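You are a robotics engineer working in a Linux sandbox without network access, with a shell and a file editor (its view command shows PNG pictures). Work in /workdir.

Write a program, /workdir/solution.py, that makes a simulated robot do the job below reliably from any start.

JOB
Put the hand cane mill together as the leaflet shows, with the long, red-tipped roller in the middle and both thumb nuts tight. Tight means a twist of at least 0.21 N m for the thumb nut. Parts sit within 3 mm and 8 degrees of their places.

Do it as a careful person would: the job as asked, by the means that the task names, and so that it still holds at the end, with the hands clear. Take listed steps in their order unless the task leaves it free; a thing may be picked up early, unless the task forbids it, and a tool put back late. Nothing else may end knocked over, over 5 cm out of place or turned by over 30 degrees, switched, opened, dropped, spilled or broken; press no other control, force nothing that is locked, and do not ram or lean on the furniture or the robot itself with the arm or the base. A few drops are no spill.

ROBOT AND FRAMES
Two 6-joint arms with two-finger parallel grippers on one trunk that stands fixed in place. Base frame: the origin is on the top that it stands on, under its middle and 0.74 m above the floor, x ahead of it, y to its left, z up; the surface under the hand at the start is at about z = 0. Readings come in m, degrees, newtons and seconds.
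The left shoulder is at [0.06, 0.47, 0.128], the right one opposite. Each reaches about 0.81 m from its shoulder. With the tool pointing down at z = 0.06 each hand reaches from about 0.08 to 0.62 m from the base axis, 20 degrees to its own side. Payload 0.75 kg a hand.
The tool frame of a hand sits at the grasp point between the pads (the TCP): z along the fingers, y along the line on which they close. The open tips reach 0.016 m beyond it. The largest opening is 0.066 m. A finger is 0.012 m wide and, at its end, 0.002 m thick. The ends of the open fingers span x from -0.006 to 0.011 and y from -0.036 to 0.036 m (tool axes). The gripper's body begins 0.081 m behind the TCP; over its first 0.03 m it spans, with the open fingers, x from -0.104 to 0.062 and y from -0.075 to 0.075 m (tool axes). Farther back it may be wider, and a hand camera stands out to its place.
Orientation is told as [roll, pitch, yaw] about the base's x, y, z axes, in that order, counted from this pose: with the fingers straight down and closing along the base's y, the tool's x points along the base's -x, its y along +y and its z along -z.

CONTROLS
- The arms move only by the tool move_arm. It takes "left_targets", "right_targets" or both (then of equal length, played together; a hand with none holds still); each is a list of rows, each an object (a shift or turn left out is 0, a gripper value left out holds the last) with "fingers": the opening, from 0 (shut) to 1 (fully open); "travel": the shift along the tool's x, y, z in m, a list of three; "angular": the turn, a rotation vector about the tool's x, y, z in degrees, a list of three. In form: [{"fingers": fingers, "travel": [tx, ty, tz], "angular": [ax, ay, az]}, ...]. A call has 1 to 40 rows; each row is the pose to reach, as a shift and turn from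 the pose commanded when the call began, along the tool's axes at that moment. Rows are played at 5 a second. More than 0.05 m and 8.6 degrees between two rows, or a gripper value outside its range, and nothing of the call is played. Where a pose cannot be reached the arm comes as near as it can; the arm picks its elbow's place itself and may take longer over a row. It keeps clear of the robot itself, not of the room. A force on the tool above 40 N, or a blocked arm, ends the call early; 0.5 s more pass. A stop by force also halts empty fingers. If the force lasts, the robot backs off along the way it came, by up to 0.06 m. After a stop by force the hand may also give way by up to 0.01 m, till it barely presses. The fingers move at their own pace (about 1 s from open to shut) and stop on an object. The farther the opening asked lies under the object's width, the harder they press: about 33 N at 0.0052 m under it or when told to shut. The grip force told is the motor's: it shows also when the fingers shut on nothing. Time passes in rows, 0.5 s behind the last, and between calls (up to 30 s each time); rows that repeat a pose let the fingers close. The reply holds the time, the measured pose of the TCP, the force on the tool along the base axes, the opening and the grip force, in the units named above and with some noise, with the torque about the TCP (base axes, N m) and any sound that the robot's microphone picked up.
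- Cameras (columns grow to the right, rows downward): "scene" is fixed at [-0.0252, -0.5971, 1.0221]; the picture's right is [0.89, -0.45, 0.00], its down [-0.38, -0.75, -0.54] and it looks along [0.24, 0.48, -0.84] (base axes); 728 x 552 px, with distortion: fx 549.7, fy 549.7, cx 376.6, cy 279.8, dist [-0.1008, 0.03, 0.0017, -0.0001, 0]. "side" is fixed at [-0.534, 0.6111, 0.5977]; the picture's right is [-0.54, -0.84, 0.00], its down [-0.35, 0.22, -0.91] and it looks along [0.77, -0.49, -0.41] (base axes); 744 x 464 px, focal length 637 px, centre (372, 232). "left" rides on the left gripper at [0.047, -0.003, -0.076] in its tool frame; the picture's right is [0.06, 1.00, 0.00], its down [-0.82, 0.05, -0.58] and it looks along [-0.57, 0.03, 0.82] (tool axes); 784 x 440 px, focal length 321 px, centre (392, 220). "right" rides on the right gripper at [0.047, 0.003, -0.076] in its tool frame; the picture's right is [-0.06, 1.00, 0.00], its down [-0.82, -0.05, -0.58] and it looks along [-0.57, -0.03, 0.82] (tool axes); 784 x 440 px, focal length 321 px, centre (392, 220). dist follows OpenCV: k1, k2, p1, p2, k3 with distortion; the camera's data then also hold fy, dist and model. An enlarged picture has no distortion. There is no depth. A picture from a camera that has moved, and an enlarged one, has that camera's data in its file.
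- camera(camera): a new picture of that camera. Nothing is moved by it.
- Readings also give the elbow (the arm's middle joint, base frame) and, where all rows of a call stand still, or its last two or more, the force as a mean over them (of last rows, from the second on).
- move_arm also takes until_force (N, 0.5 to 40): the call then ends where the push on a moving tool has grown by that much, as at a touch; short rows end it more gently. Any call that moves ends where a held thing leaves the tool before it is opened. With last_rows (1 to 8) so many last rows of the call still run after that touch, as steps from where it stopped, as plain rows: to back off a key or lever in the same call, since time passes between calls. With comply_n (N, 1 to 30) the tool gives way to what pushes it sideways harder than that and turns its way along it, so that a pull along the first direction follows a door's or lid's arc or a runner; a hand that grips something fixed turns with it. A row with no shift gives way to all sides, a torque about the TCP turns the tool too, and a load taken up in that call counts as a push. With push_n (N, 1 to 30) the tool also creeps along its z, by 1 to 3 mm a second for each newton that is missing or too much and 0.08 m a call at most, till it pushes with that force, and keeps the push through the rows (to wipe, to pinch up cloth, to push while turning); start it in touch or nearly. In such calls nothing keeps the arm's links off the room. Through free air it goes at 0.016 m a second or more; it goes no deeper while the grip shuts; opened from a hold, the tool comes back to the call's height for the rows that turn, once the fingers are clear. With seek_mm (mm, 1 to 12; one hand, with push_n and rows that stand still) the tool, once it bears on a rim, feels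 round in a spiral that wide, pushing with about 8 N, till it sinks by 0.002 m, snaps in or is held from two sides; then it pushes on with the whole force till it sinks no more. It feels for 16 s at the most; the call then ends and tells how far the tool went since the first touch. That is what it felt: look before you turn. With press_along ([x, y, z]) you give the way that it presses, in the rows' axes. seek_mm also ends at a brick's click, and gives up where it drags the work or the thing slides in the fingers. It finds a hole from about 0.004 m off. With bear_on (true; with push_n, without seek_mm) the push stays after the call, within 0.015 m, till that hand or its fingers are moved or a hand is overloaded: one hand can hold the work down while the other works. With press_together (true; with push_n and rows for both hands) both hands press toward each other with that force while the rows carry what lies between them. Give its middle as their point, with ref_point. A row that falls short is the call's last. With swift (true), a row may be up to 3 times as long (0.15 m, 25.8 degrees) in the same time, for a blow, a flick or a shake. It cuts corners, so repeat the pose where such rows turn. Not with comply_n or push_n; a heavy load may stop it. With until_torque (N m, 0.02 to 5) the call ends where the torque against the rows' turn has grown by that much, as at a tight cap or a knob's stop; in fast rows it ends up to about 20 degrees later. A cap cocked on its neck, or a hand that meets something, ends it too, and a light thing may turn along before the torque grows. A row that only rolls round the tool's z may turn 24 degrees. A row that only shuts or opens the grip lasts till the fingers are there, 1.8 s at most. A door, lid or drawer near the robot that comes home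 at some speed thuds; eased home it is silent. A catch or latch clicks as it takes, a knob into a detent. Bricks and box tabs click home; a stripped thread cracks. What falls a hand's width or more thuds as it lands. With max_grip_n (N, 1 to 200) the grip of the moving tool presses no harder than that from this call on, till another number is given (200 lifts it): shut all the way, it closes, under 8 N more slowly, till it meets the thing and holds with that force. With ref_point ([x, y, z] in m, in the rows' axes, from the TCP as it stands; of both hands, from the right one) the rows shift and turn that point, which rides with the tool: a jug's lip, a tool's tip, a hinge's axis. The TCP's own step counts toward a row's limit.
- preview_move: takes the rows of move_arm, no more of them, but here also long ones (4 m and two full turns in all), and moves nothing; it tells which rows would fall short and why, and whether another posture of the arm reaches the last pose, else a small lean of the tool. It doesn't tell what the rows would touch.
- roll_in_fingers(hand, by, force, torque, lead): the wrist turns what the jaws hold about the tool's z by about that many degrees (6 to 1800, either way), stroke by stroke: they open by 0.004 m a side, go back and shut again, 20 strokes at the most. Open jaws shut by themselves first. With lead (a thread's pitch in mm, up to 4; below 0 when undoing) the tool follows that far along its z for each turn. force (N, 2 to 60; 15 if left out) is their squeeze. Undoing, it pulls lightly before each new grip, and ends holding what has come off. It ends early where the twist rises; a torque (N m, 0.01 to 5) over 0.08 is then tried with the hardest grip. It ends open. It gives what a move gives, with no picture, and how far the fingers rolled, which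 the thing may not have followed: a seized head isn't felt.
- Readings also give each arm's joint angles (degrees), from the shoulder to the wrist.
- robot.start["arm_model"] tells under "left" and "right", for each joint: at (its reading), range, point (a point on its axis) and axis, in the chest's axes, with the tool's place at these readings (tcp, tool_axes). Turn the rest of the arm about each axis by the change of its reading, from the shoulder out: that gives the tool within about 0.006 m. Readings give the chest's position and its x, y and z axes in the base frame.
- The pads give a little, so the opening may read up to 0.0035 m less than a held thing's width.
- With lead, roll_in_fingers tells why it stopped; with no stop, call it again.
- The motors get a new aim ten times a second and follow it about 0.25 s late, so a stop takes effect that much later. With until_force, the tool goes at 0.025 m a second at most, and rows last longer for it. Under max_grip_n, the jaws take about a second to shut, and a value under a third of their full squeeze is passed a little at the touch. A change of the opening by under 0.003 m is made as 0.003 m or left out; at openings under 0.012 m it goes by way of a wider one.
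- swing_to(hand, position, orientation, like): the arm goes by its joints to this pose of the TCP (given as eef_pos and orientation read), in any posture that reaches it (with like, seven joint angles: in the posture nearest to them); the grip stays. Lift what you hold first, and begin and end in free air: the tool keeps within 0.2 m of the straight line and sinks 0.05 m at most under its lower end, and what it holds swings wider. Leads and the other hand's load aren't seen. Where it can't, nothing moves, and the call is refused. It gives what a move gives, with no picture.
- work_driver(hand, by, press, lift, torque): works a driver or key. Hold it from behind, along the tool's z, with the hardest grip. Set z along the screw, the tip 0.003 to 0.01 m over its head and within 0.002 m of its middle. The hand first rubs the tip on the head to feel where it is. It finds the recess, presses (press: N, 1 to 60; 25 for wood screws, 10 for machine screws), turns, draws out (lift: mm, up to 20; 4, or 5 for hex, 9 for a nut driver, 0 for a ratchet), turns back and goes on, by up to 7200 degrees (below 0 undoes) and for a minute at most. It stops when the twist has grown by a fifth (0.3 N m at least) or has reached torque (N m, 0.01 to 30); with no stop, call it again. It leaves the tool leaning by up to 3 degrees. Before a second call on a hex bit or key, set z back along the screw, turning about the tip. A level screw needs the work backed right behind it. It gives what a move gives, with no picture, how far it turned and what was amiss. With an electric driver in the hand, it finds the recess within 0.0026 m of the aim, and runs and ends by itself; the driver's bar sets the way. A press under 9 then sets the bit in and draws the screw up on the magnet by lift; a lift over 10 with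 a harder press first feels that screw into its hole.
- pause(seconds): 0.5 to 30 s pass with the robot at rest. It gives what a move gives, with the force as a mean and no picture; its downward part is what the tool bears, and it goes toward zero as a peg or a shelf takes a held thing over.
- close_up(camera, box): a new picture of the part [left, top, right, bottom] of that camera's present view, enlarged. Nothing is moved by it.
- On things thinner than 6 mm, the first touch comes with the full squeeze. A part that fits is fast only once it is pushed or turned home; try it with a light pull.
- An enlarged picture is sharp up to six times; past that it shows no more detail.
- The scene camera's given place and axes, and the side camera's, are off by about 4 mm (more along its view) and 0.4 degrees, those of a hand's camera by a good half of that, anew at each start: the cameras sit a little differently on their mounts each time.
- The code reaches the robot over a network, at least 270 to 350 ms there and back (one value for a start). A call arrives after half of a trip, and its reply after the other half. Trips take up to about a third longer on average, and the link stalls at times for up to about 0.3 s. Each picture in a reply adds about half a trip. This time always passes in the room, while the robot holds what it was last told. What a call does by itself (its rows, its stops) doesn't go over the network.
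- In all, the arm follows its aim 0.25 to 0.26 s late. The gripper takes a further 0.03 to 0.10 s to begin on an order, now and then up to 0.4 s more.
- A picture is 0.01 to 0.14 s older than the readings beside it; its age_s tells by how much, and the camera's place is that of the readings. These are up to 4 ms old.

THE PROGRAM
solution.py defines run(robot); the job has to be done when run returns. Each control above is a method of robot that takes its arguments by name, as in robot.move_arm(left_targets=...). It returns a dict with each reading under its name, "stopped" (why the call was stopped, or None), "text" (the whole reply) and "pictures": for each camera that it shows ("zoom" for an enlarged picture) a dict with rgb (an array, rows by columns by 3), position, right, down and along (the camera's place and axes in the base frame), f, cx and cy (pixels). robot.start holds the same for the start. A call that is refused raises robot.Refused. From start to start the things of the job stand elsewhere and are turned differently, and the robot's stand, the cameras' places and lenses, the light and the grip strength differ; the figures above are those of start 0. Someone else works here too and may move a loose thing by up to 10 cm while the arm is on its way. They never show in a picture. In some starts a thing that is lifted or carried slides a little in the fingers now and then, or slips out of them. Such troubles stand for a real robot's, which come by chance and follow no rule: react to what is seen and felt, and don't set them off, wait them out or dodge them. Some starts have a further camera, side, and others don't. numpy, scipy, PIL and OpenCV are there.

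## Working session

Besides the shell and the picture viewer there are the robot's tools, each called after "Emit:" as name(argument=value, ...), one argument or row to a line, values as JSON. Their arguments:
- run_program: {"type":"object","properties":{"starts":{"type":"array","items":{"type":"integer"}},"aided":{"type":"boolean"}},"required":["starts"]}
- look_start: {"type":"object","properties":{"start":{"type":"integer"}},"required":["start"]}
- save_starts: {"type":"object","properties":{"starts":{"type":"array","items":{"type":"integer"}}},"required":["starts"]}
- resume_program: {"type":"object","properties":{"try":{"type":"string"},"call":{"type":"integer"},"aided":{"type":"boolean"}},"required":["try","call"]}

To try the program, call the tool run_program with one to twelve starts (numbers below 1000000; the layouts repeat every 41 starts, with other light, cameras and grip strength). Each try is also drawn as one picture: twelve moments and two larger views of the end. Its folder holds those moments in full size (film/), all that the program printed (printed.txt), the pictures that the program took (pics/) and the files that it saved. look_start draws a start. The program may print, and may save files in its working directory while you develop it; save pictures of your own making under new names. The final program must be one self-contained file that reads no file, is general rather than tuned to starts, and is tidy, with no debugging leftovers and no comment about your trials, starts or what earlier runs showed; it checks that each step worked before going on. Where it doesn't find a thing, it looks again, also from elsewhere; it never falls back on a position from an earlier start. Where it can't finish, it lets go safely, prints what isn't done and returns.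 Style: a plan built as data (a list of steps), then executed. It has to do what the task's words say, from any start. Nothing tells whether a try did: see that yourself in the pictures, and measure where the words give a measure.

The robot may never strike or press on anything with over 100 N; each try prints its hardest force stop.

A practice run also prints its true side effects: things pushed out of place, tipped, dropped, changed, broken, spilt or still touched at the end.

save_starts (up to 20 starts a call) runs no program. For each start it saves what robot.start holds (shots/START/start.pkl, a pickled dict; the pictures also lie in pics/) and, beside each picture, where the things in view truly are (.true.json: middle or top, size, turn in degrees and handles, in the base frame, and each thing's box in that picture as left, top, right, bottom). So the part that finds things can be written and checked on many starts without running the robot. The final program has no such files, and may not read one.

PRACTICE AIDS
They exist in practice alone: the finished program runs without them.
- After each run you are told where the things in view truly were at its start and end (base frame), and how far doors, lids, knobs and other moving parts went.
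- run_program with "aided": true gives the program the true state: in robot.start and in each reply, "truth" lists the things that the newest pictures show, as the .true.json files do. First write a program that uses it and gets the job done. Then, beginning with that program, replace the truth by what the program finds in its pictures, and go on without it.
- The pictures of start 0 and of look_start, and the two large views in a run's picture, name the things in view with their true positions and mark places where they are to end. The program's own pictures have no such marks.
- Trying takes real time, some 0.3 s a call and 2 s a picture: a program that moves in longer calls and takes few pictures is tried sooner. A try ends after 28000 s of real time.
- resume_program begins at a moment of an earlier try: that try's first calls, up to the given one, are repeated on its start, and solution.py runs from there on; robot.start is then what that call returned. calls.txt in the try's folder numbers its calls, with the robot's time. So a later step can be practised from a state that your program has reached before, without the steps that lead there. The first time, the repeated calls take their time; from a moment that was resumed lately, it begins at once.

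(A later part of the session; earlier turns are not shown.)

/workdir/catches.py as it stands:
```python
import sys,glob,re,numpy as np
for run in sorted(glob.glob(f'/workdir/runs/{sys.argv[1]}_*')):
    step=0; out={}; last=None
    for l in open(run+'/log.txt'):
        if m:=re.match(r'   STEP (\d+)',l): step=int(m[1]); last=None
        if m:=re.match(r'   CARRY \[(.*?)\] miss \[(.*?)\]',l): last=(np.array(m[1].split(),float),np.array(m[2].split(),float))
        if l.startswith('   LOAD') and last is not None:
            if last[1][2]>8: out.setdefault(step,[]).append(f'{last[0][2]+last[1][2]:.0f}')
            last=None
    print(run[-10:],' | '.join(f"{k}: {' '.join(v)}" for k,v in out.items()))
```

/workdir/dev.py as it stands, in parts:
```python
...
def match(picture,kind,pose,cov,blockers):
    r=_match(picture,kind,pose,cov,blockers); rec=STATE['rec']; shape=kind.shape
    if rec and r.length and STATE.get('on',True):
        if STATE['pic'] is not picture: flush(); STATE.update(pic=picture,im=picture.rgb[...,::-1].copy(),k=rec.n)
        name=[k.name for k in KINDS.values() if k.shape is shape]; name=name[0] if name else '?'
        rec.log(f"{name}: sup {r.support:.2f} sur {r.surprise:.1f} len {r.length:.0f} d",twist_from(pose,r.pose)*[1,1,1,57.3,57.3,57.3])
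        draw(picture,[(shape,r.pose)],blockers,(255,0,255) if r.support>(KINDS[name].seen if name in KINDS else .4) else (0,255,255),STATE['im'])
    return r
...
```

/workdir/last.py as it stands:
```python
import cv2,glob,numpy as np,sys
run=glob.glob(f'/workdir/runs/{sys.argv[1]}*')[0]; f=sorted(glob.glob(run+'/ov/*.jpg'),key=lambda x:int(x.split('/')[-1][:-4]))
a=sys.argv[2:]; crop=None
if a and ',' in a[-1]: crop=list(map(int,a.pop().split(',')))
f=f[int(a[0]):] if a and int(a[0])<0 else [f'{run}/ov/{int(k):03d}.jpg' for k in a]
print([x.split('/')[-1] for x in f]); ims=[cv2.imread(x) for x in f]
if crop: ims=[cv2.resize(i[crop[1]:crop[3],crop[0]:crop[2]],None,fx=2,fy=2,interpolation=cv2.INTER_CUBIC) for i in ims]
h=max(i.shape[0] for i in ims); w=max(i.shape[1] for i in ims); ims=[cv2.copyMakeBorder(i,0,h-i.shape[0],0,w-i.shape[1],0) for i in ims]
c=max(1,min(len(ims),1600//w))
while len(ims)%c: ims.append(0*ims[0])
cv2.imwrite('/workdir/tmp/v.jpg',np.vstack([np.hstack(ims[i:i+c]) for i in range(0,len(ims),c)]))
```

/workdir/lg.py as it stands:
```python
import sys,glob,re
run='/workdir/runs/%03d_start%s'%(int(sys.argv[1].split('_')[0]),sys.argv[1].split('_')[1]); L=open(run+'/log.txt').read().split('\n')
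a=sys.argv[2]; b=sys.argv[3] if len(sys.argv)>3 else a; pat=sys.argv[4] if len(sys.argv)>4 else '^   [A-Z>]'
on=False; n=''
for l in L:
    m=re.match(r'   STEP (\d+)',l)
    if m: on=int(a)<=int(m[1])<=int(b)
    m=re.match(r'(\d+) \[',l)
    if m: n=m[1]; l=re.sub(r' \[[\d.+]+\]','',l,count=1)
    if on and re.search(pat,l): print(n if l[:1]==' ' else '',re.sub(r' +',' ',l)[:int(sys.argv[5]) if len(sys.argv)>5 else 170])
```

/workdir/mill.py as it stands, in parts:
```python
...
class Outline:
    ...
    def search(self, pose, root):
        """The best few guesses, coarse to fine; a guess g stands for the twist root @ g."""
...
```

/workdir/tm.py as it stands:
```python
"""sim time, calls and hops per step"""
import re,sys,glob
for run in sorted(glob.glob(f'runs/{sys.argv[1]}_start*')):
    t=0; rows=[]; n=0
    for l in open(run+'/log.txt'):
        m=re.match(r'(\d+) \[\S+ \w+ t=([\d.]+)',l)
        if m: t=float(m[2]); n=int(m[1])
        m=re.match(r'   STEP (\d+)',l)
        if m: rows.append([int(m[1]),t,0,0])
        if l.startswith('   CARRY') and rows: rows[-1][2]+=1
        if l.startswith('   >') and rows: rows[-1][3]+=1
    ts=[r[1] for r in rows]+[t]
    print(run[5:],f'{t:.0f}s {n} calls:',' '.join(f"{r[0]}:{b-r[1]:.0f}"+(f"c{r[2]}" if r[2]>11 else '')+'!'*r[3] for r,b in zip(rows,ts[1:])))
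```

Emit:
run_program(
  starts=[4,12,13,2,6,8,10,14,18,24],
)

```text
start 4: the program ran to its end; ended at 2268 s after 863 calls; force stops 0; side effects: none; picture: runs/041_start4/film.png
truly, at the start (base frame, m): bronze bush middle [0.226, 0.059, 0.009], turned -90.0 degrees; short roller middle [0.592, 0.135, 0.064], turned 140.0 degrees; gear middle [0.337, -0.575, 0.011], turned 94.0 degrees; bronze bush middle [0.431, 0.397, 0.009], turned -32.0 degrees; long roller middle [0.312, 0.094, 0.075], turned 65.0 degrees; gear middle [0.239, -0.363, 0.011], turned -106.0 degrees; bronze bush middle [0.36, 0.345, 0.009], turned -115.0 degrees; short roller middle [0.535, 0.308, 0.064], turned 126.0 degrees; gear middle [0.481, -0.493, 0.011], turned 63.0 degrees; spacer tube middle [0.415, 0.046, 0.062], turned -86.0 degrees; spacer tube middle [0.418, -0.004, 0.062], turned -86.0 degrees; bridge plate middle [0.44, -0.185, 0.006], turned -101.0 degrees; crank middle [0.36, -0.44, 0.037], turned -54.0 degrees; thumb nut middle [0.034, -0.293, 0.009], turned -57.0 degrees; thumb nut middle [0.268, -0.525, 0.009], turned 113.0 degrees; draining block middle [0.409, 0.136, 0.02], turned -86.0 degrees
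truly, at the end (base frame, m): bronze bush middle [0.301, -0.15, 0.118], turned -134.0 degrees; short roller middle [0.3, -0.199, 0.084], turned 46.0 degrees; gear middle [0.3, -0.1, 0.138], turned 179.0 degrees; bronze bush middle [0.3, -0.1, 0.118], turned -89.0 degrees; long roller middle [0.3, -0.15, 0.095], turned 30.0 degrees; gear middle [0.301, -0.15, 0.138], turned -89.0 degrees; bronze bush middle [0.3, -0.199, 0.118], turned -176.0 degrees; short roller middle [0.3, -0.1, 0.084], turned 59.0 degrees; gear middle [0.301, -0.199, 0.138], turned 106.0 degrees; spacer tube middle [0.3, -0.255, 0.07], turned -112.0 degrees; spacer tube middle [0.3, -0.046, 0.07], turned -34.0 degrees; bridge plate middle [0.3, -0.15, 0.115], turned -90.0 degrees; crank middle [0.3, -0.203, 0.183], turned -90.0 degrees; thumb nut middle [0.3, -0.255, 0.13], turned -20.0 degrees; thumb nut middle [0.3, -0.045, 0.13], turned 115.0 degrees
Trying to fit the right thumb nut: the thumb nut is not where it was
DONE
863 calls cpu 132 MB 338

start 12: the program ran to its end; ended at 1894 s after 722 calls; force stops 0; side effects: none; picture: runs/041_start12/film.png
truly, at the start (base frame, m): bronze bush middle [0.15, 0.324, 0.009], turned -153.0 degrees; short roller middle [0.236, 0.165, 0.064], turned 136.0 degrees; gear middle [0.42, -0.284, 0.011], turned 33.0 degrees; bronze bush middle [0.472, 0.418, 0.009], turned -175.0 degrees; long roller middle [0.428, 0.085, 0.075], turned -17.0 degrees; gear middle [0.018, -0.244, 0.011], turned -128.0 degrees; bronze bush middle [0.349, 0.096, 0.009], turned 117.0 degrees; short roller middle [0.244, 0.386, 0.064], turned 3.0 degrees; gear middle [0.239, -0.233, 0.011], turned 102.0 degrees; spacer tube middle [0.375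, 0.225, 0.062], turned -90.0 degrees; spacer tube middle [0.375, 0.175, 0.062], turned -90.0 degrees; bridge plate middle [0.405, -0.094, 0.006], turned -77.0 degrees; crank middle [0.357, -0.435, 0.037], turned 9.0 degrees; thumb nut middle [0.082, -0.025, 0.009], turned -55.0 degrees; thumb nut middle [0.172, -0.24, 0.009], turned -44.0 degrees; draining block middle [0.375, 0.315, 0.02], turned -90.0 degrees
truly, at the end (base frame, m): bronze bush middle [0.25, -0.049, 0.118], turned 69.0 degrees; short roller middle [0.25, 0.049, 0.084], turned 119.0 degrees; gear middle [0.25, 0.049, 0.138], turned 60.0 degrees; bronze bush middle [0.25, 0.0, 0.118], turned 119.0 degrees; long roller middle [0.25, 0.0, 0.095], turned -89.0 degrees; gear middle [0.25, -0.049, 0.138], turned -179.0 degrees; bronze bush middle [0.25, 0.049, 0.118], turned 82.0 degrees; short roller middle [0.25, -0.049, 0.084], turned -59.0 degrees; gear middle [0.25, 0.0, 0.138], turned 99.0 degrees; spacer tube middle [0.249, 0.105, 0.07], turned -127.0 degrees; spacer tube middle [0.25, -0.105, 0.07], turned -158.0 degrees; bridge plate middle [0.25, 0.0, 0.115], turned -90.0 degrees; crank middle [0.251, -0.053, 0.183], turned -89.0 degrees; thumb nut middle [0.25, -0.105, 0.13], turned 128.0 degrees; thumb nut middle [0.25, 0.105, 0.13], turned -80.0 degrees; draining block middle [0.375, 0.315, 0.02], turned -90.0 degrees
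DONE
722 calls cpu 122 MB 332

start 13: the program ran to its end; ended at 2392 s after 883 calls; force stops 0; side effects: none; picture: runs/041_start13/film.png
truly, at the start (base frame, m): bronze bush middle [0.4, 0.238, 0.009], turned 68.0 degrees; short roller middle [0.256, 0.14, 0.064], turned 72.0 degrees; gear middle [0.373, -0.335, 0.011], turned -40.0 degrees; bronze bush middle [0.158, 0.363, 0.009], turned -162.0 degrees; long roller middle [0.12, 0.079, 0.075], turned -32.0 degrees; gear middle [0.087, -0.072, 0.011], turned -90.0 degrees; bronze bush middle [0.11, 0.276, 0.009], turned -158.0 degrees; short roller middle [0.451, 0.393, 0.024], turned -91.0 degrees; gear middle [0.262, -0.458, 0.011], turned -2.0 degrees; spacer tube middle [0.325, 0.175, 0.062], turned -90.0 degrees; spacer tube middle [0.325, 0.125, 0.062], turned -90.0 degrees; bridge plate middle [0.372, -0.064, 0.006], turned -89.0 degrees; crank middle [0.022, -0.28, 0.037], turned 147.0 degrees; thumb nut middle [0.293, 0.041, 0.009], turned -18.0 degrees; thumb nut middle [0.347, -0.235, 0.009], turned -3.0 degrees; draining block middle [0.325, 0.265, 0.02], turned -90.0 degrees
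truly, at the end (base frame, m): bronze bush middle [0.2, -0.05, 0.118], turned 3.0 degrees; short roller middle [0.2, 0.0, 0.084], turned -13.0 degrees; gear middle [0.2, -0.05, 0.138], turned 30.0 degrees; bronze bush middle [0.2, -0.1, 0.118], turned -50.0 degrees; long roller middle [0.2, -0.05, 0.095], turned -30.0 degrees; gear middle [0.2, -0.099, 0.138], turned 45.0 degrees; bronze bush middle [0.2, -0.001, 0.118], turned -141.0 degrees; short roller middle [0.2, -0.1, 0.084], turned -75.0 degrees; gear middle [0.2, 0.0, 0.138], turned 106.0 degrees; spacer tube middle [0.2, -0.154, 0.07], turned -121.0 degrees; spacer tube middle [0.2, 0.055, 0.07], turned -104.0 degrees; bridge plate middle [0.2, -0.05, 0.115], turned -90.0 degrees; crank middle [0.199, -0.104, 0.183], turned -90.0 degrees; thumb nut middle [0.2, 0.055, 0.13], turned -65.0 degrees; thumb nut middle [0.2, -0.155, 0.13], turned -19.0 degrees; draining block middle [0.325, 0.265, 0.02], turned -90.0 degrees
Trying to fit the right thumb nut: missed the thumb nut
Trying to fit the right thumb nut: the thumb nut is not where it was
DONE
883 calls cpu 145 MB 335

start 2: the program ran to its end; ended at 2441 s after 904 calls; force stops 0; side effects: none; picture: runs/041_start2/film.png
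truly, at the start (base frame, m): bronze bush middle [0.415, 0.315, 0.009], turned 77.0 degrees; short roller middle [0.561, 0.412, 0.064], turned -6.0 degrees; gear middle [0.227, -0.045, 0.011], turned 73.0 degrees; bronze bush middle [0.283, 0.347, 0.009], turned -38.0 degrees; long roller middle [0.257, 0.477, 0.024], turned -67.0 degrees; gear middle [0.331, -0.084, 0.011], turned 78.0 degrees; bronze bush middle [0.205, 0.496, 0.012], turned -131.0 degrees; short roller middle [0.282, 0.582, 0.064], turned -14.0 degrees; gear middle [0.481, 0.017, 0.011], turned -116.0 degrees; spacer tube middle [0.406, 0.432, 0.062], turned -85.0 degrees; spacer tube middle [0.411, 0.382, 0.062], turned -85.0 degrees; bridge plate middle [0.143, 0.193, 0.006], turned -86.0 degrees; crank middle [0.469, -0.199, 0.037], turned 112.0 degrees; thumb nut middle [0.192, 0.029, 0.009], turned -5.0 degrees; thumb nut middle [0.041, -0.25, 0.009], turned -81.0 degrees; draining block middle [0.399, 0.522, 0.02], turned -85.0 degrees
truly, at the end (base frame, m): short roller middle [0.3, 0.2, 0.084], turned -60.0 degrees; gear middle [0.3, 0.149, 0.138], turned 81.0 degrees; long roller middle [0.3, 0.15, 0.095], turned -31.0 degrees; gear middle [0.301, 0.199, 0.138], turned 60.0 degrees; bronze bush middle [0.3, 0.101, 0.118], turned 3.0 degrees; short roller middle [0.3, 0.1, 0.084], turned -105.0 degrees; gear middle [0.3, 0.1, 0.138], turned -165.0 degrees; spacer tube middle [0.3, 0.045, 0.07], turned -142.0 degrees; bridge plate middle [0.301, 0.149, 0.115], turned -90.0 degrees; crank middle [0.3, 0.096, 0.183], turned -90.0 degrees; thumb nut middle [0.3, 0.255, 0.13], turned -19.0 degrees; thumb nut middle [0.3, 0.045, 0.13], turned 55.0 degrees; draining block middle [0.399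, 0.522, 0.02], turned -85.0 degrees
Trying to fit the middle roller: left arm stopped: stopped in row 10 (left hand): the held thing left the tool; the commanded pose is now the measured one
Trying to fit the right bush: left arm stopped: stopped in row 16 (left hand): the held thing left the tool; the commanded pose is now the measured one
Trying to fit the left gear: missed the gear
Trying to fit the left gear: the gear is not where it was
DONE
904 calls cpu 162 MB 327

start 6: the program ran to its end; ended at 2328 s after 861 calls; force stops 0; side effects: none; picture: runs/041_start6/film.png
truly, at the start (base frame, m): bronze bush middle [0.142, 0.012, 0.009], turned -48.0 degrees; short roller middle [0.547, 0.357, 0.024], turned -89.0 degrees; gear middle [0.28, -0.326, 0.011], turned 21.0 degrees; bronze bush middle [0.192, 0.446, 0.009], turned -66.0 degrees; long roller middle [0.293, 0.175, 0.024], turned 97.0 degrees; gear middle [0.176, -0.273, 0.011], turned -17.0 degrees; bronze bush middle [0.508, 0.279, 0.009], turned -50.0 degrees; short roller middle [0.577, 0.402, 0.064], turned -125.0 degrees; gear middle [0.349, -0.484, 0.011], turned 93.0 degrees; spacer tube middle [0.425, 0.225, 0.062], turned -90.0 degrees; spacer tube middle [0.425, 0.175, 0.062], turned -90.0 degrees; bridge plate middle [0.47, -0.045, 0.006], turned -99.0 degrees; crank middle [0.512, -0.317, 0.037], turned -156.0 degrees; thumb nut middle [0.203, 0.068, 0.009], turned 132.0 degrees; thumb nut middle [0.208, -0.36, 0.009], turned 68.0 degrees; draining block middle [0.425, 0.315, 0.02], turned -90.0 degrees
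truly, at the end (base frame, m): bronze bush middle [0.301, 0.05, 0.118], turned 50.0 degrees; short roller middle [0.3, -0.049, 0.084], turned 105.0 degrees; gear middle [0.3, 0.001, 0.138], turned 36.0 degrees; bronze bush middle [0.3, -0.049, 0.118], turned 145.0 degrees; long roller middle [0.3, 0.001, 0.095], turned -30.0 degrees; gear middle [0.3, -0.049, 0.138], turned -75.0 degrees; bronze bush middle [0.3, 0.001, 0.118], turned -82.0 degrees; short roller middle [0.3, 0.05, 0.084], turned -164.0 degrees; gear middle [0.3, 0.05, 0.138], turned 136.0 degrees; spacer tube middle [0.3, -0.105, 0.07], turned 81.0 degrees; spacer tube middle [0.3, 0.105, 0.07], turned -112.0 degrees; bridge plate middle [0.3, 0.0, 0.115], turned -90.0 degrees; crank middle [0.301, -0.052, 0.184], turned -90.0 degrees; thumb nut middle [0.3, 0.105, 0.13], turned -101.0 degrees; thumb nut middle [0.3, -0.105, 0.13], turned 159.0 degrees; draining block middle [0.425, 0.315, 0.02], turned -90.0 degrees
Trying to fit the middle roller: left arm stopped: stopped in row 6 (left hand): the held thing left the tool; the commanded pose is now the measured one
Trying to fit the right thumb nut: the thumb nut is not where it was
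DONE
861 calls cpu 153 MB 338

start 8: the program ran to its end; ended at 2146 s after 788 calls; force stops 0; side effects: none; picture: runs/041_start8/film.png
truly, at the start (base frame, m): bronze bush middle [0.342, 0.1, 0.009], turned -173.0 degrees; short roller middle [0.339, 0.299, 0.064], turned 82.0 degrees; gear middle [0.127, -0.035, 0.011], turned -17.0 degrees; bronze bush middle [0.135, 0.044, 0.009], turned -73.0 degrees; long roller middle [0.222, 0.274, 0.075], turned -39.0 degrees; gear middle [0.303, -0.455, 0.011], turned 2.0 degrees; bronze bush middle [0.162, 0.199, 0.009], turned 135.0 degrees; short roller middle [0.33, 0.393, 0.064], turned -73.0 degrees; gear middle [0.281, -0.541, 0.011], turned -30.0 degrees; spacer tube middle [0.445, 0.201, 0.062], turned -89.0 degrees; spacer tube middle [0.446, 0.151, 0.062], turned -89.0 degrees; bridge plate middle [0.436, -0.118, 0.006], turned -100.0 degrees; crank middle [0.502, -0.348, 0.037], turned 143.0 degrees; thumb nut middle [0.133, -0.112, 0.009], turned 23.0 degrees; thumb nut middle [0.173, -0.31, 0.009], turned 171.0 degrees; draining block middle [0.443, 0.291, 0.02], turned -89.0 degrees
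truly, at the end (base frame, m): bronze bush middle [0.3, -0.1, 0.118], turned 122.0 degrees; short roller middle [0.3, 0.0, 0.084], turned 44.0 degrees; gear middle [0.3, -0.099, 0.138], turned -135.0 degrees; bronze bush middle [0.3, -0.05, 0.118], turned 180.0 degrees; long roller middle [0.3, -0.05, 0.095], turned -90.0 degrees; gear middle [0.3, -0.05, 0.138], turned 36.0 degrees; bronze bush middle [0.3, 0.0, 0.118], turned 142.0 degrees; short roller middle [0.3, -0.099, 0.084], turned -135.0 degrees; gear middle [0.3, 0.0, 0.138], turned 44.0 degrees; spacer tube middle [0.3, 0.055, 0.07], turned -112.0 degrees; spacer tube middle [0.3, -0.155, 0.07], turned -151.0 degrees; bridge plate middle [0.299, -0.05, 0.115], turned -90.0 degrees; crank middle [0.3, -0.103, 0.184], turned -90.0 degrees; thumb nut middle [0.3, -0.155, 0.13], turned 69.0 degrees; thumb nut middle [0.3, 0.055, 0.13], turned 25.0 degrees
DONE
788 calls cpu 125 MB 347

start 10: the program ran to its end; ended at 1355 s after 499 calls; force stops 0; side effects: cm bridge is still touched; picture: runs/041_start10/film.png
truly, at the start (base frame, m): bronze bush middle [0.19, -0.16, 0.009], turned 61.0 degrees; short roller middle [0.298, 0.245, 0.064], turned 134.0 degrees; gear middle [0.164, -0.232, 0.011], turned 82.0 degrees; bronze bush middle [0.106, 0.129, 0.009], turned -174.0 degrees; long roller middle [0.3, 0.134, 0.075], turned 175.0 degrees; gear middle [0.196, -0.35, 0.011], turned -67.0 degrees; bronze bush middle [0.517, 0.085, 0.009], turned -59.0 degrees; short roller middle [0.628, 0.249, 0.064], turned -86.0 degrees; gear middle [0.142, -0.587, 0.011], turned 116.0 degrees; spacer tube middle [0.425, 0.075, 0.062], turned -90.0 degrees; spacer tube middle [0.425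, 0.025, 0.062], turned -90.0 degrees; bridge plate middle [0.451, -0.194, 0.006], turned -107.0 degrees; crank middle [0.411, -0.418, 0.037], turned -169.0 degrees; thumb nut middle [0.289, -0.412, 0.009], turned -125.0 degrees; thumb nut middle [0.442, -0.491, 0.009], turned 40.0 degrees; draining block middle [0.425, 0.165, 0.02], turned -90.0 degrees
truly, at the end (base frame, m): bronze bush middle [0.19, -0.16, 0.009], turned 61.0 degrees; short roller middle [0.3, -0.199, 0.084], turned -16.0 degrees; gear middle [0.164, -0.232, 0.011], turned 82.0 degrees; bronze bush middle [0.106, 0.129, 0.009], turned -174.0 degrees; long roller middle [0.3, -0.15, 0.095], turned 135.0 degrees; gear middle [0.196, -0.35, 0.011], turned -67.0 degrees; bronze bush middle [0.517, 0.085, 0.009], turned -59.0 degrees; short roller middle [0.3, -0.101, 0.084], turned -163.0 degrees; gear middle [0.142, -0.587, 0.011], turned 116.0 degrees; spacer tube middle [0.299, -0.045, 0.07], turned -114.0 degrees; spacer tube middle [0.3, -0.255, 0.07], turned -83.0 degrees; bridge plate middle [0.159, -0.542, 0.222], turned -32.0 degrees; crank middle [0.411, -0.418, 0.037], turned -169.0 degrees; thumb nut middle [0.289, -0.412, 0.009], turned -125.0 degrees; thumb nut middle [0.442, -0.491, 0.009], turned 40.0 degrees
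Trying to fit the right roller: the short roller is not where it was
Trying to fit the bridge plate: missed the bridge plate
Trying to fit the bridge plate: the bridge plate keeps shifting in the fingers
Trying to fit the bridge plate: nowhere to put the bridge plate
Trying to fit the bridge plate: nowhere to put the bridge plate
Trying to fit the bridge plate: nowhere to put the bridge plate
Trying to fit the bridge plate: nowhere to put the bridge plate
Trying to fit the bridge plate: nowhere to put the bridge plate
NOT DONE fit the bridge plate
499 calls cpu 144 MB 335

start 14: the program ran to its end; ended at 2295 s after 854 calls; force stops 0; side effects: none; picture: runs/041_start14/film.png
truly, at the start (base frame, m): bronze bush middle [0.21, 0.073, 0.009], turned -91.0 degrees; short roller middle [0.316, 0.298, 0.064], turned 78.0 degrees; gear middle [0.591, -0.146, 0.011], turned 148.0 degrees; bronze bush middle [0.11, 0.314, 0.009], turned -161.0 degrees; long roller middle [0.159, 0.173, 0.075], turned -74.0 degrees; gear middle [0.154, -0.328, 0.011], turned -51.0 degrees; bronze bush middle [0.547, 0.368, 0.009], turned 170.0 degrees; short roller middle [0.314, 0.532, 0.064], turned 14.0 degrees; gear middle [0.285, -0.448, 0.011], turned 26.0 degrees; spacer tube middle [0.441, 0.277, 0.062], turned -87.0 degrees; spacer tube middle [0.444, 0.227, 0.062], turned -87.0 degrees; bridge plate middle [0.42, -0.026, 0.006], turned -82.0 degrees; crank middle [0.388, -0.278, 0.037], turned 52.0 degrees; thumb nut middle [0.131, 0.098, 0.009], turned 113.0 degrees; thumb nut middle [0.287, -0.148, 0.009], turned 69.0 degrees; draining block middle [0.436, 0.366, 0.02], turned -87.0 degrees
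truly, at the end (base frame, m): bronze bush middle [0.301, 0.001, 0.118], turned -131.0 degrees; short roller middle [0.3, 0.001, 0.084], turned 45.0 degrees; gear middle [0.301, 0.001, 0.138], turned 164.0 degrees; bronze bush middle [0.3, 0.1, 0.118], turned -152.0 degrees; long roller middle [0.3, 0.05, 0.095], turned -29.0 degrees; gear middle [0.301, 0.099, 0.138], turned -60.0 degrees; bronze bush middle [0.3, 0.05, 0.118], turned 139.0 degrees; short roller middle [0.3, 0.099, 0.084], turned -60.0 degrees; gear middle [0.3, 0.05, 0.138], turned -36.0 degrees; spacer tube middle [0.3, 0.154, 0.07], turned -112.0 degrees; spacer tube middle [0.3, -0.055, 0.07], turned -130.0 degrees; bridge plate middle [0.301, 0.051, 0.115], turned -90.0 degrees; crank middle [0.301, -0.003, 0.183], turned -89.0 degrees; thumb nut middle [0.3, 0.155, 0.13], turned -157.0 degrees; thumb nut middle [0.3, -0.055, 0.13], turned 162.0 degrees; draining block middle [0.436, 0.366, 0.02], turned -87.0 degrees
Trying to fit the middle roller: the long roller is not where it was
Trying to fit the left roller: the short roller is not where it was
DONE
854 calls cpu 164 MB 349

start 18: the program ran to its end; ended at 2408 s after 873 calls; force stops 0; side effects: none; picture: runs/041_start18/film.png
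truly, at the start (base frame, m): bronze bush middle [0.268, 0.231, 0.009], turned 176.0 degrees; short roller middle [0.547, 0.222, 0.024], turned 89.0 degrees; gear middle [0.225, -0.596, 0.011], turned -94.0 degrees; bronze bush middle [0.14, 0.05, 0.009], turned -136.0 degrees; long roller middle [0.296, 0.369, 0.075], turned -73.0 degrees; gear middle [0.131, -0.133, 0.011], turned 117.0 degrees; bronze bush middle [0.354, 0.09, 0.009], turned 176.0 degrees; short roller middle [0.136, 0.295, 0.064], turned 75.0 degrees; gear middle [0.181, -0.341, 0.011], turned 30.0 degrees; spacer tube middle [0.425, 0.075, 0.062], turned -90.0 degrees; spacer tube middle [0.425, 0.025, 0.062], turned -90.0 degrees; bridge plate middle [0.45, -0.216, 0.006], turned -101.0 degrees; crank middle [0.597, -0.386, 0.037], turned -49.0 degrees; thumb nut middle [0.274, -0.383, 0.009], turned -11.0 degrees; thumb nut middle [0.281, -0.518, 0.009], turned 30.0 degrees; draining block middle [0.425, 0.165, 0.02], turned -90.0 degrees
truly, at the end (base frame, m): short roller middle [0.3, -0.199, 0.084], turned 90.0 degrees; gear middle [0.3, -0.15, 0.138], turned 22.0 degrees; bronze bush middle [0.3, -0.199, 0.118], turned 117.0 degrees; long roller middle [0.3, -0.15, 0.095], turned 149.0 degrees; gear middle [0.3, -0.199, 0.138], turned -150.0 degrees; bronze bush middle [0.3, -0.1, 0.118], turned 131.0 degrees; short roller middle [0.3, -0.1, 0.084], turned -60.0 degrees; gear middle [0.3, -0.1, 0.138], turned 60.0 degrees; spacer tube middle [0.299, -0.045, 0.07], turned -95.0 degrees; spacer tube middle [0.3, -0.255, 0.07], turned -114.0 degrees; bridge plate middle [0.3, -0.15, 0.115], turned -90.0 degrees; crank middle [0.3, -0.203, 0.183], turned -91.0 degrees; thumb nut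 middle [0.3, -0.255, 0.13], turned -15.0 degrees; thumb nut middle [0.3, -0.045, 0.13], turned 56.0 degrees
DONE
873 calls cpu 148 MB 331

start 24: the program ran to its end; ended at 2249 s after 835 calls; force stops 0; side effects: none; picture: runs/041_start24/film.png
truly, at the start (base frame, m): bronze bush middle [0.289, 0.513, 0.009], turned -122.0 degrees; short roller middle [0.325, 0.484, 0.024], turned -92.0 degrees; gear middle [0.16, 0.059, 0.011], turned -70.0 degrees; bronze bush middle [0.165, 0.207, 0.009], turned 11.0 degrees; long roller middle [0.227, 0.279, 0.075], turned 177.0 degrees; gear middle [0.185, -0.152, 0.011], turned 20.0 degrees; bronze bush middle [0.293, 0.281, 0.009], turned 62.0 degrees; short roller middle [0.56, 0.436, 0.064], turned -78.0 degrees; gear middle [0.336, -0.395, 0.011], turned 47.0 degrees; spacer tube middle [0.455, 0.266, 0.062], turned -91.0 degrees; spacer tube middle [0.454, 0.216, 0.062], turned -91.0 degrees; bridge plate middle [0.461, -0.025, 0.006], turned -82.0 degrees; crank middle [0.371, -0.24, 0.037], turned -111.0 degrees; thumb nut middle [0.149, -0.015, 0.009], turned 180.0 degrees; thumb nut middle [0.046, -0.306, 0.009], turned 146.0 degrees; draining block middle [0.457, 0.356, 0.02], turned -91.0 degrees
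truly, at the end (base frame, m): bronze bush middle [0.3, 0.001, 0.118], turned 142.0 degrees; short roller middle [0.3, 0.0, 0.084], turned -75.0 degrees; gear middle [0.3, 0.05, 0.138], turned 37.0 degrees; bronze bush middle [0.3, 0.099, 0.118], turned -3.0 degrees; long roller middle [0.3, 0.05, 0.095], turned 150.0 degrees; gear middle [0.3, 0.001, 0.138], turned -15.0 degrees; bronze bush middle [0.3, 0.05, 0.118], turned 39.0 degrees; short roller middle [0.3, 0.099, 0.084], turned -136.0 degrees; gear middle [0.3, 0.099, 0.138], turned -136.0 degrees; spacer tube middle [0.3, 0.155, 0.07], turned -127.0 degrees; spacer tube middle [0.3, -0.055, 0.07], turned 172.0 degrees; bridge plate middle [0.301, 0.05, 0.115], turned -90.0 degrees; crank middle [0.3, -0.003, 0.183], turned -90.0 degrees; thumb nut middle [0.3, 0.155, 0.13], turned -67.0 degrees; thumb nut middle [0.3, -0.055, 0.13], turned 73.0 degrees; draining block middle [0.458, 0.356, 0.02], turned -91.0 degrees
Trying to fit the left bush: missed the bronze bush
Trying to fit the left bush: the bronze bush is not where it was
DONE
835 calls cpu 149 MB 334
```

```bash
cd /workdir && python3 tm.py 041 | cut -c1-230; python3 catches.py 041; python3 lg.py 41_10 8 8 '^(\d|   (CHOOSE|>|CARRY|LOAD|SEATED|FORGET|ADD|bridge))' 140 | sed -E 's/t=[0-9.None]+ //' | head -70
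```

```text
041_start10 1355s 499 calls: 0:195 1:265 2:0 3:123 4:87 5:317c14! 6:161c22 7:79c12 8:129!!!!!!!
041_start12 1894s 722 calls: 0:136 1:209 2:0 3:75 4:56 5:56 6:66c12 7:165c23 8:54 9:141c14 10:103 11:78 12:112 13:108c12 14:84 15:99 16:96 17:94 18:82 19:63 20:15
041_start13 2392s 883 calls: 0:162 1:279 2:61 3:76 4:62 5:247c22 6:83c12 7:148c18 8:62 9:66 10:117 11:137!! 12:113 13:115c12 14:100 15:179 16:89 17:96 18:75 19:112 20:12
041_start14 2294s 854 calls: 0:149 1:230 2:0 3:108! 4:103! 5:182 6:71c13 7:148c20 8:105c14 9:53 10:111 11:60 12:117 13:125 14:79 15:87 16:174c12 17:171 18:106 19:86 20:29
041_start18 2408s 873 calls: 0:204 1:278 2:0 3:134c12 4:140c14 5:213 6:164c21 7:88c15 8:57 9:64 10:112 11:52 12:107 13:177c12 14:185c16 15:94 16:90 17:80 18:84 19:76 20:8
041_start2 2441s 904 calls: 0:155 1:256 2:0 3:180c12! 4:75 5:64 6:68c12 7:89c20 8:71 9:47 10:117 11:78 12:138 13:86c12 14:68 15:271! 16:99 17:271!! 18:107 19:186c16 20:16
041_start24 2249s 835 calls: 0:143 1:273 2:0 3:60 4:55 5:188c15 6:93c16 7:152c20 8:69 9:72 10:102 11:56 12:116 13:123c12 14:160!! 15:105 16:84 17:194c16 18:102 19:89 20:16
041_start4 2268s 863 calls: 0:194 1:247 2:0 3:125 4:134 5:152c15 6:84c17 7:167c20 8:52 9:60 10:127 11:84! 12:104 13:84 14:164 15:162c14 16:97 17:80 18:74 19:65 20:11
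041_start6 2328s 861 calls: 0:170 1:227 2:0 3:154! 4:74 5:200c18 6:83c13 7:150c22 8:68 9:77 10:111 11:109! 12:104 13:103 14:85 15:207c20 16:102 17:120 18:80 19:86 20:19
041_start8 2146s 788 calls: 0:206 1:229 2:0 3:64 4:59 5:127 6:85c16 7:141c17 8:63 9:134 10:116 11:68 12:107 13:85c12 14:94 15:186c14 16:90 17:111 18:90 19:78 20:14
41_start10 
41_start12 
41_start13 
41_start14 8: 119 | 13: 113
41_start18 
041_start2 8: 118
41_start24 
041_start4 
041_start6 15: 122 114
041_start8 
446  CHOOSE bridge plate [ 450. -192. -0.] 0/73 right angle 0 w 50 tilt 0
 447 move_arm r [ 285.1 -268.7 196.5] [ 1.7 -23.2 44.5] gap 38.1 grip 0.0 F [-0.2, -0.9, -2.9] 
 448 move_arm r [ 450.4 -193.5 255.2] [-13.5 -18.2 75.6] gap 38.1 grip 0.2 F [3.2, 1.7, 2.0] 
 449 move_arm r [ 449.9 -193.4 73.9] [ 0.9 -1.4 73. ] gap 38.1 grip 0.2 F [-2.3, -1.0, -1.3] 
 450 move_arm r [ 450.1 -193.3 74.1] [ 0.8 -1.4 73. ] gap 66.1 grip 0.1 F [1.3, 0.7, -1.6] 
 451 camera right 
451  bridge plate: sup 0.69 sur 0.4 len 1021 d [ 0.1 -0.13 0.03 0. -0. 0.02]
 452 move_arm r [ 450.1 -193.4 40.4] [ 1. -1.2 73.2] gap 66.1 grip 0.2 F [-7.6, -5.0, -2.4] 
 453 move_arm r [ 451.8 -192.4 29.2] [ 0.7 -1.5 73.3] gap 66.1 grip 0.0 F [6.5, 3.5, 6.8] 
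 454 move_arm r [ 452.3 -191.9 29.5] [ 0.4 -2.1 73.4] gap 66.1 grip 0.0 F [5.3, 2.5, 13.8] 
 455 move_arm r [ 451.4 -188.5 29.3] [ 0.4 -2.6 73. ] gap 0.0 grip 17.4 F [1.6, 3.3, 8.4] 
 456 move_arm r [ 451.2 -189.2 29.7] [ 0.4 -2.4 73. ] gap 66.1 grip 0.0 F [-7.3, -5.6, -0.5] 
 457 move_arm r [ 450.7 -189.2 79.7] [ 0.7 -2.3 73.1] gap 66.1 grip 0.1 F [5.6, 3.7, 0.5] 
457  > Trying to fit the bridge plate: missed the bridge plate
 458 pause 
458  CHOOSE bridge plate [ 450. -192. -0.] 0/73 right angle 0 w 50 tilt 0
 459 move_arm r [ 449.7 -194.9 69.6] [ 1.2 -0.8 73. ] gap 66.1 grip 0.1 F [-7.2, -5.4, -4.1] 
 460 move_arm r [ 449.9 -194.6 70.8] [ 1.2 -0.9 73. ] gap 66.1 grip 0.1 F [-3.8, -2.4, -3.2] 
 461 camera right 
461  bridge plate: sup 0.57 sur 3.1 len 1113 d [ 5.67 5.62 4.03 -0.08 0.97 -1.36]
461  CHOOSE bridge plate [ 447. -184. -0.] 0/75 right angle 0 w 50 tilt 0
 462 move_arm r [ 449.1 -183.8 72.6] [ 0.9 -1.3 74.7] gap 66.1 grip 0.2 F [6.8, 4.9, 0.8] 
 463 move_arm r [ 448.9 -183.8 72.5] [ 0.9 -1.3 74.7] gap 66.1 grip 0.1 F [6.0, 3.2, 0.8] 
 464 camera right 
464  bridge plate: sup 0.61 sur 0.4 len 1016 d [-0.16 -0.17 -0.07 -0.07 0.01 0.02]
 465 move_arm r [ 446.6 -184.7 39. ] [ 1. -1.4 74.6] gap 66.1 grip 0.0 F [0.9, 1.1, -2.6] 
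 466 move_arm r [ 445.8 -185.1 22.8] [ 1.2 -1.3 74.6] gap 66.1 grip 0.1 F [-6.2, -3.7, -2.3] 
 467 move_arm r [ 448.3 -184.2 19.7] [ 0.8 -1.5 74.7] gap 66.1 grip 0.0 F [6.6, 5.5, 0.7] 
 468 move_arm r [ 448.2 -184. 19.5] [ 0.8 -1.5 74.6] gap 49.8 grip 22.2 F [0.5, 0.0, 0.2] 
 469 camera right 
469  bridge plate: sup 0.57 sur 0.5 len 1354 d [ 0.38 0.07 -0.41 0. 0.5 -0.02]
469  LOAD True [ 1.07 -0.26 0.39 -0.55 -0.14 -0.25] gap 49.8
 470 move_arm r [ 446.9 -184.8 44.8] [ 1.4 -0.8 74.7] gap 49.8 grip 22.5 F [2.3, 1.5, -4.3] 
 471 camera right 
471  bridge plate: sup 0.56 sur 2.5 len 1278 d [-0.09 -0.99 0.05 7.15 -0.95 -0.34]
471  LOAD True [-0.59 -0.39 1.07 -0.02 -7.33 0.07] gap 49.8
 472 move_arm r [ 447.8 -186. 220.2] [-12.6 -17. 76.8] gap 49.8 grip 21.4 F [8.1, 4.2, 0.7] 
 473 move_arm r [ 309.1 -154.4 212. ] [-0.6 -8.9 87.7] gap 51.0 grip 21.8 F [9.8, 3.3, -5.6] 
 474 camera right 
474  bridge plate: sup 0.10 sur 2.9 len 1408 d [-0.22 7.35 -2.95 0.04 -1.52 1.22]
474  bridge plate: sup 0.18 sur 4.3 len 1081 d [ -0.03 -10.41 4.86 3.62 -1.2 0.48]
474  bridge plate: sup 0.31 sur 4.0 len 929 d [-0.86 -9.68 -0.11 4.47 0.78 -1.04]
474  bridge plate: sup 0.35 sur 5.4 len 890 d [ -0.8 -12.42 1.27 7.24 1.58 -3.18]
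474  LOAD False [-0.59 -0.39 1.07 -0.02 -7.33 0.07] gap 51.0
 475 move_arm r [ 443.3 -184.4 230.4] [-14.4 -24. 79.9] gap 49.8 grip 21.7 F [-1.5, -1.7, -4.0] 
 476 move_arm r [ 447.7 -182.8 55.4] [ 0.7 -9.3 74.9] gap 49.8 grip 21.7 F [5.4, 3.7, -1.5] 
 477 camera right 
477  bridge plate: sup 0.52 sur 3.9 len 1207 d [-0.11 -2.37 0.82 11.22 -0.74 -0.52]
477  LOAD True [ -3.64 -0.45 2.97 0.22 -18.58 0.1 ] gap 49.8
 478 move_arm r [ 446.1 -189.7 85. ] [ 1.3 -19.4 74.8] gap 49.8 grip 22.1 F [0.0, 0.6, -6.1] 
 479 move_arm r [ 448.3 -188.6 57.8] [ 0.6 -20.1 74.6] gap 49.8 grip 22.5 F [2.2, 0.3, -2.5] 
 480 camera right 
480  bridge plate: sup 0.52 sur 3.9 len 1202 d [-0.12 -2.02 -0.45 11.29 -0.63 -0.44]
480  LOAD True [ -6.48 -0.48 3.46 0.32 -29.89 0.12] gap 49.8
 481 move_arm r [ 447. -193. 87.6] [ 1. -30.8 73.9] gap 49.8 grip 21.8 F [-0.8, 0.0, -5.6] 
 482 move_arm r [ 449.3 -193.5 58.7] [ 0.3 -31.2 74.1] gap 49.8 grip 21.2 F [3.0, 0.9, -3.1] 
 483 camera right 
483  bridge plate: sup 0.48 sur 3.9 len 1277 d [-0.12 -1.87 -1.25 11.31 -0.27 -0.2 ]
483  LOAD True [ -8.96 -0.37 3.26 0. -41.2 0.02] gap 49.8
 484 move_arm r [ 448.4 -196.7 88.3] [ 0.5 -41.8 73.7] gap 49.8 grip 21.8 F [7.0, 3.3, -4.4] 
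 485 move_arm r [ 448.5 -197.5 57.9] [ 0. -42. 73.8] gap 49.8 grip 21.6 F [-1.2, -0.8, -2.7] 
 486 camera right 
486  bridge plate: sup 0.47 sur 3.8 len 1202 d [-0.17 -1.71 -1.1 11.08 -0.67 -0.42]
486  LOAD True [-11.8 -0.36 2.78 0.1 -52.31 0.13] gap 49.8
486  > Trying to fit the bridge plate: the bridge plate keeps shifting in the fingers
 487 pause 
 488 move_arm r [ 448. -195.7 180. ] [ 0.3 -42.4 74.2] gap 49.8 grip 22.2 F [1.6, 1.1, -5.8] 
 489 move_arm r [253.8 156.4 186.9] [ 0.6 -53.8 89.2] gap 49.8 grip 22.1 F [-1.1, 0.0, -2.5] 
 490 move_arm r [253.7 158.9 66.1] [ 0.2 -53.9 88.7] gap 49.8 grip 21.7 F [-0.5, 1.1, -1.9] 
 491 camera right 
```

```bash
cd /workdir && python3 last.py 041_start10 451 461 471 474
```

```text
['451.jpg', '461.jpg', '471.jpg', '474.jpg']
```

View /workdir/tmp/v.jpg

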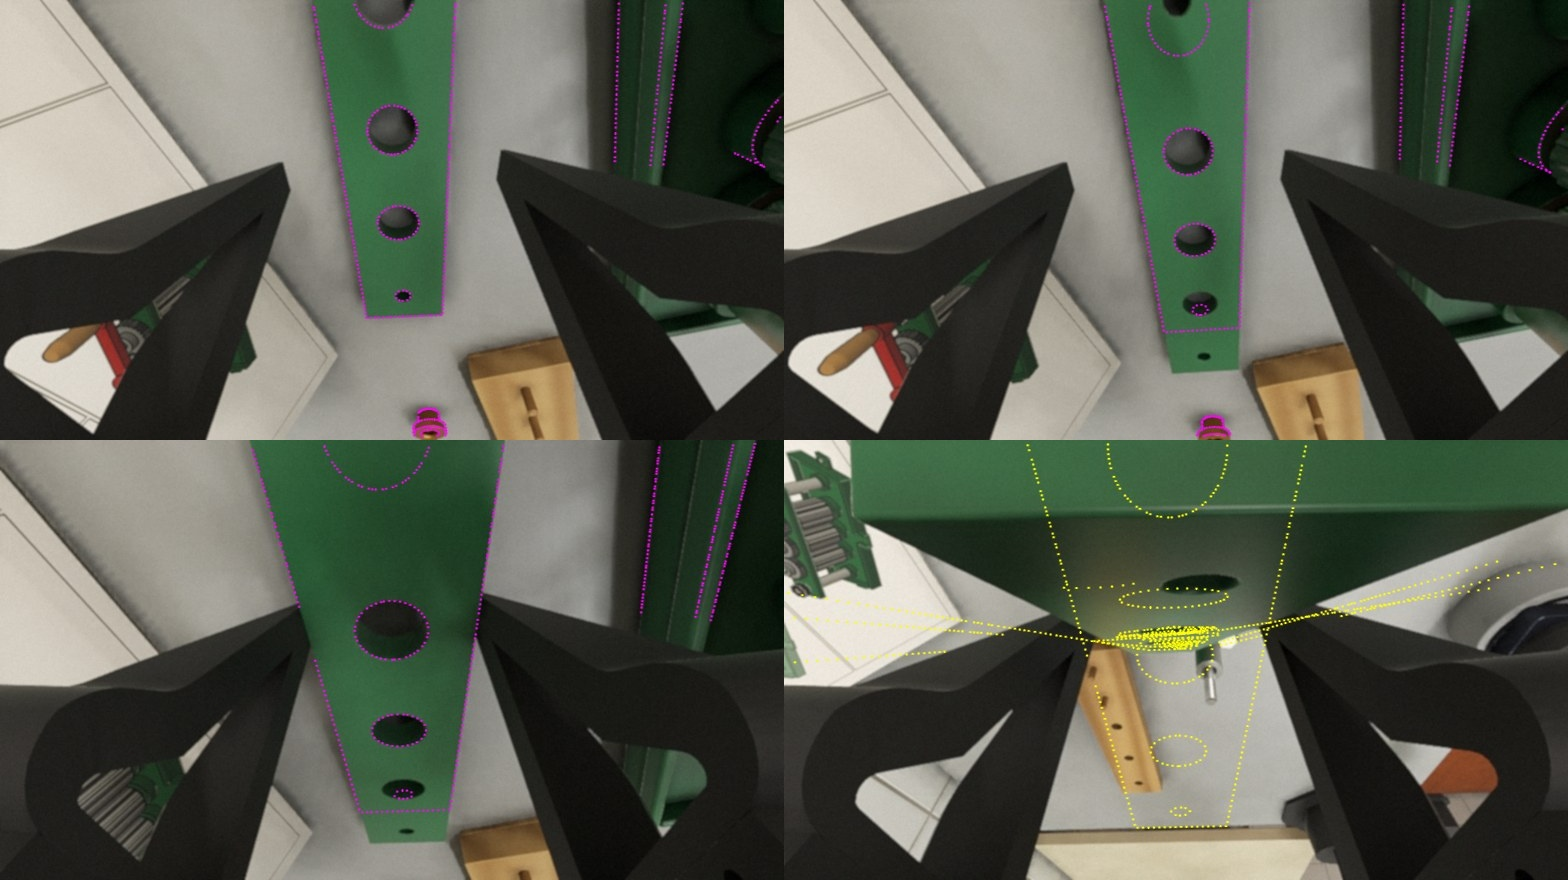

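```bash
cd /workdir && cat > slides.py <<'EOF'
import sys,glob,re,numpy as np
for d in sorted(sum((glob.glob(f'runs/{r}_start*') for r in sys.argv[1:]),[])):
    prev=None; n=''; out=[]; last=''
    for l in open(d+'/log.txt'):
        m=re.match(r'(\d+) \[',l)
        if m: n=m[1]
        if l.startswith('   CHOOSE'): prev=None; kind=l.split('[')[0].split()[-1]; ang=re.search(r'angle (\d+) w (\d+)',l); ins=False
        if l.startswith('   CARRY'): ins=True
        if 'held thing left' in l and l[0]!=' ': out.append(f'{n}:{kind} LEFT')
        m=re.match(r'   LOAD (\w+) \[(.*?)\]',l)
        if m:
            v=np.array(m[2].split(),float)
            if m[1]=='False': out.append(f'{n}:{kind} UNSEEN')
            elif prev is not None and not ins and (np.linalg.norm((v-prev)[:3])>3.5 or np.linalg.norm((v-prev)[3:])>4): out.append(f'{n}:{kind}{ang[1]}/{ang[2]} '+','.join(f'{x:.0f}' for x in v-prev))
            prev=v
    if out: print(d[5:],' | '.join(out)[:420])
EOF
python3 slides.py 035 037 041
```

```text
035_start13 373:roller45/14 0,-1,2,10,22,3 | 378:roller45/14 5,-2,2,9,23,5 | 381:roller45/14 -0,0,4,-1,-2,-0 | 475:roller UNSEEN | 478:roller UNSEEN | 516:roller45/14 3,-4,1,16,15,-3 | 521:roller45/14 3,-3,2,17,16,0
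035_start2 161:roller45/14 -0,-2,3,19,1,3 | 167:roller45/14 0,-8,3,33,1,2
035_start6 150:roller LEFT | 177:roller45/14 2,-1,2,13,19,-3 | 182:roller UNSEEN | 185:roller45/14 6,-5,2,17,23,-3 | 279:roller45/14 7,-2,2,5,22,4 | 284:roller45/14 4,-1,4,7,28,-2 | 811:gear7/27 0,-0,4,1,1,-2
037_start0 337:nut UNSEEN | 339:nut UNSEEN | 355:nut14/30 1,-1,3,2,2,-0
037_start1 168:plate LEFT | 280:roller45/48 -1,4,4,-2,-0,0 | 833:gear14/27 0,-0,3,2,3,0
037_start13 189:roller14/14 0,-0,4,-0,-0,-1 | 237:roller UNSEEN | 239:roller UNSEEN | 282:roller45/48 1,2,6,0,-0,-1 | 462:nut7/30 0,-0,0,0,-0,9
037_start15 193:roller LEFT | 406:nut7/30 -0,-2,0,1,-1,-5 | 459:nut7/30 0,0,1,1,0,12
037_start21 182:roller39/48 2,5,1,-7,2,-1 | 650:bush LEFT | 721:bush LEFT | 890:crank0/17 -2,0,1,0,-10,0
037_start4 181:roller21/14 2,-1,11,1,1,1 | 184:roller21/14 -1,1,0,-2,-3,1
041_start10 471:plate0/50 -2,-0,1,1,-7,0 | 474:plate UNSEEN | 477:plate0/50 -3,-0,2,0,-11,0 | 480:plate0/50 -3,-0,0,0,-11,0 | 483:plate0/50 -2,0,-0,-0,-11,-0 | 486:plate0/50 -3,0,-0,0,-11,0 | 491:plate0/50 -29,-0,-38,-0,6,0
041_start13 235:roller UNSEEN | 281:roller45/48 -2,5,4,-2,-1,-1 | 425:plate0/50 -0,-0,4,0,1,0 | 845:crank29/30 -2,-1,-1,7,-7,-3 | 850:crank UNSEEN
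041_start18 824:gear7/27 -0,0,4,-1,-2,2
041_start2 140:roller LEFT | 573:bush LEFT | 662:bush UNSEEN
041_start4 155:roller7/14 -0,-0,5,0,-1,-3 | 228:roller7/14 -0,0,4,0,-0,3
041_start6 137:roller LEFT | 698:bush UNSEEN
```

```bash
cd /workdir && for a in "041_start13 235" "041_start13 850" "041_start2 662" "041_start6 698"; do set -- $a; grep -A9 "^$2 " runs/$1/log.txt | grep -v '^[0-9]' | cut -c1-100 | head -6; cp runs/$1/ov/$2.jpg tmp/q_$2.jpg; done; python3 - <<'EOF'
import cv2,numpy as np
I=[cv2.imread(f'/workdir/tmp/q_{n}.jpg') for n in (235,850,662,698)]
cv2.imwrite('/workdir/tmp/v.jpg',np.vstack([np.hstack(I[:2]),np.hstack(I[2:])]))
EOF
```

```text
   short roller: sup 0.26 sur 0.6 len 1081 d [ 0.05 -0.73  0.71  1.45  0.23 -0.33]
   short roller: sup 0.25 sur 1.4 len 1123 d [-0.05  2.63 -2.04  2.27 -0.75  0.81]
   short roller: sup 0.26 sur 1.5 len 1010 d [-0.67 -0.54  3.24  1.71  0.71 -1.05]
   short roller: sup 0.26 sur 1.8 len 1137 d [ 0.5   0.45 -3.55  2.97  0.15  1.18]
   short roller: sup 0.26 sur 2.5 len 1033 d [-0.66 -0.63  6.85  0.93  0.61 -0.05]
   short roller: sup 0.26 sur 2.1 len 1119 d [-0.07  2.97 -2.1   4.76 -0.61  0.9 ]
   crank: sup 0.51 sur 4.7 len 876 d [  0.15   2.85   2.7  -12.89   0.04  -1.  ]
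   crank: sup 0.37 sur 1.5 len 885 d [-0.97  0.93 -1.48 -2.39 -0.35  1.61]
   crank: sup 0.53 sur 3.8 len 886 d [-0.24  3.37 -7.67 -6.21 -0.83 -1.47]
   crank: sup 0.69 sur 4.6 len 885 d [-0.54  3.53 -6.74 -7.72 -2.05 -2.19]
   crank: sup 0.37 sur 1.9 len 874 d [-0.5   0.5  -4.66  0.59 -1.64  1.32]
   crank: sup 0.51 sur 3.6 len 888 d [-0.15  2.65 -5.44 -7.93 -0.57 -1.27]
   bronze bush: sup 0.73 sur 0.7 len 39 d [ 0.61 -0.77  0.49 -0.26  0.11 -0.34]
   bronze bush: sup 0.38 sur 0.3 len 130 d [-0.09 -0.62 -0.21  0.42  0.17 -0.03]
   bronze bush: sup 0.36 sur 1.3 len 118 d [-0.29 -1.82 -1.28 -2.08  0.46  0.11]
   LOAD False [-0.7   0.34  0.12 -0.94 -1.82  1.17] gap 28.7
   bronze bush: sup 0.41 sur 0.3 len 70 d [-0.01  0.11 -0.43  0.58  0.14 -0.22]
   bronze bush: sup 0.29 sur 1.8 len 143 d [-0.89 -1.48 -2.82 -1.7  -0.33  1.12]
   bronze bush: sup 0.26 sur 1.7 len 144 d [-0.83 -3.2   0.46 -1.63 -0.53  1.29]
   bronze bush: sup 0.14 sur 0.5 len 55 d [-0.38  0.55 -0.28  0.03 -0.12  0.39]
   bronze bush: sup 0.16 sur 2.1 len 118 d [ 0.28  2.84  4.14  1.73 -0.08  0.03]
   bronze bush: sup 0.23 sur 1.9 len 113 d [ 0.51  4.15  0.87  1.62 -0.47 -0.03]
```

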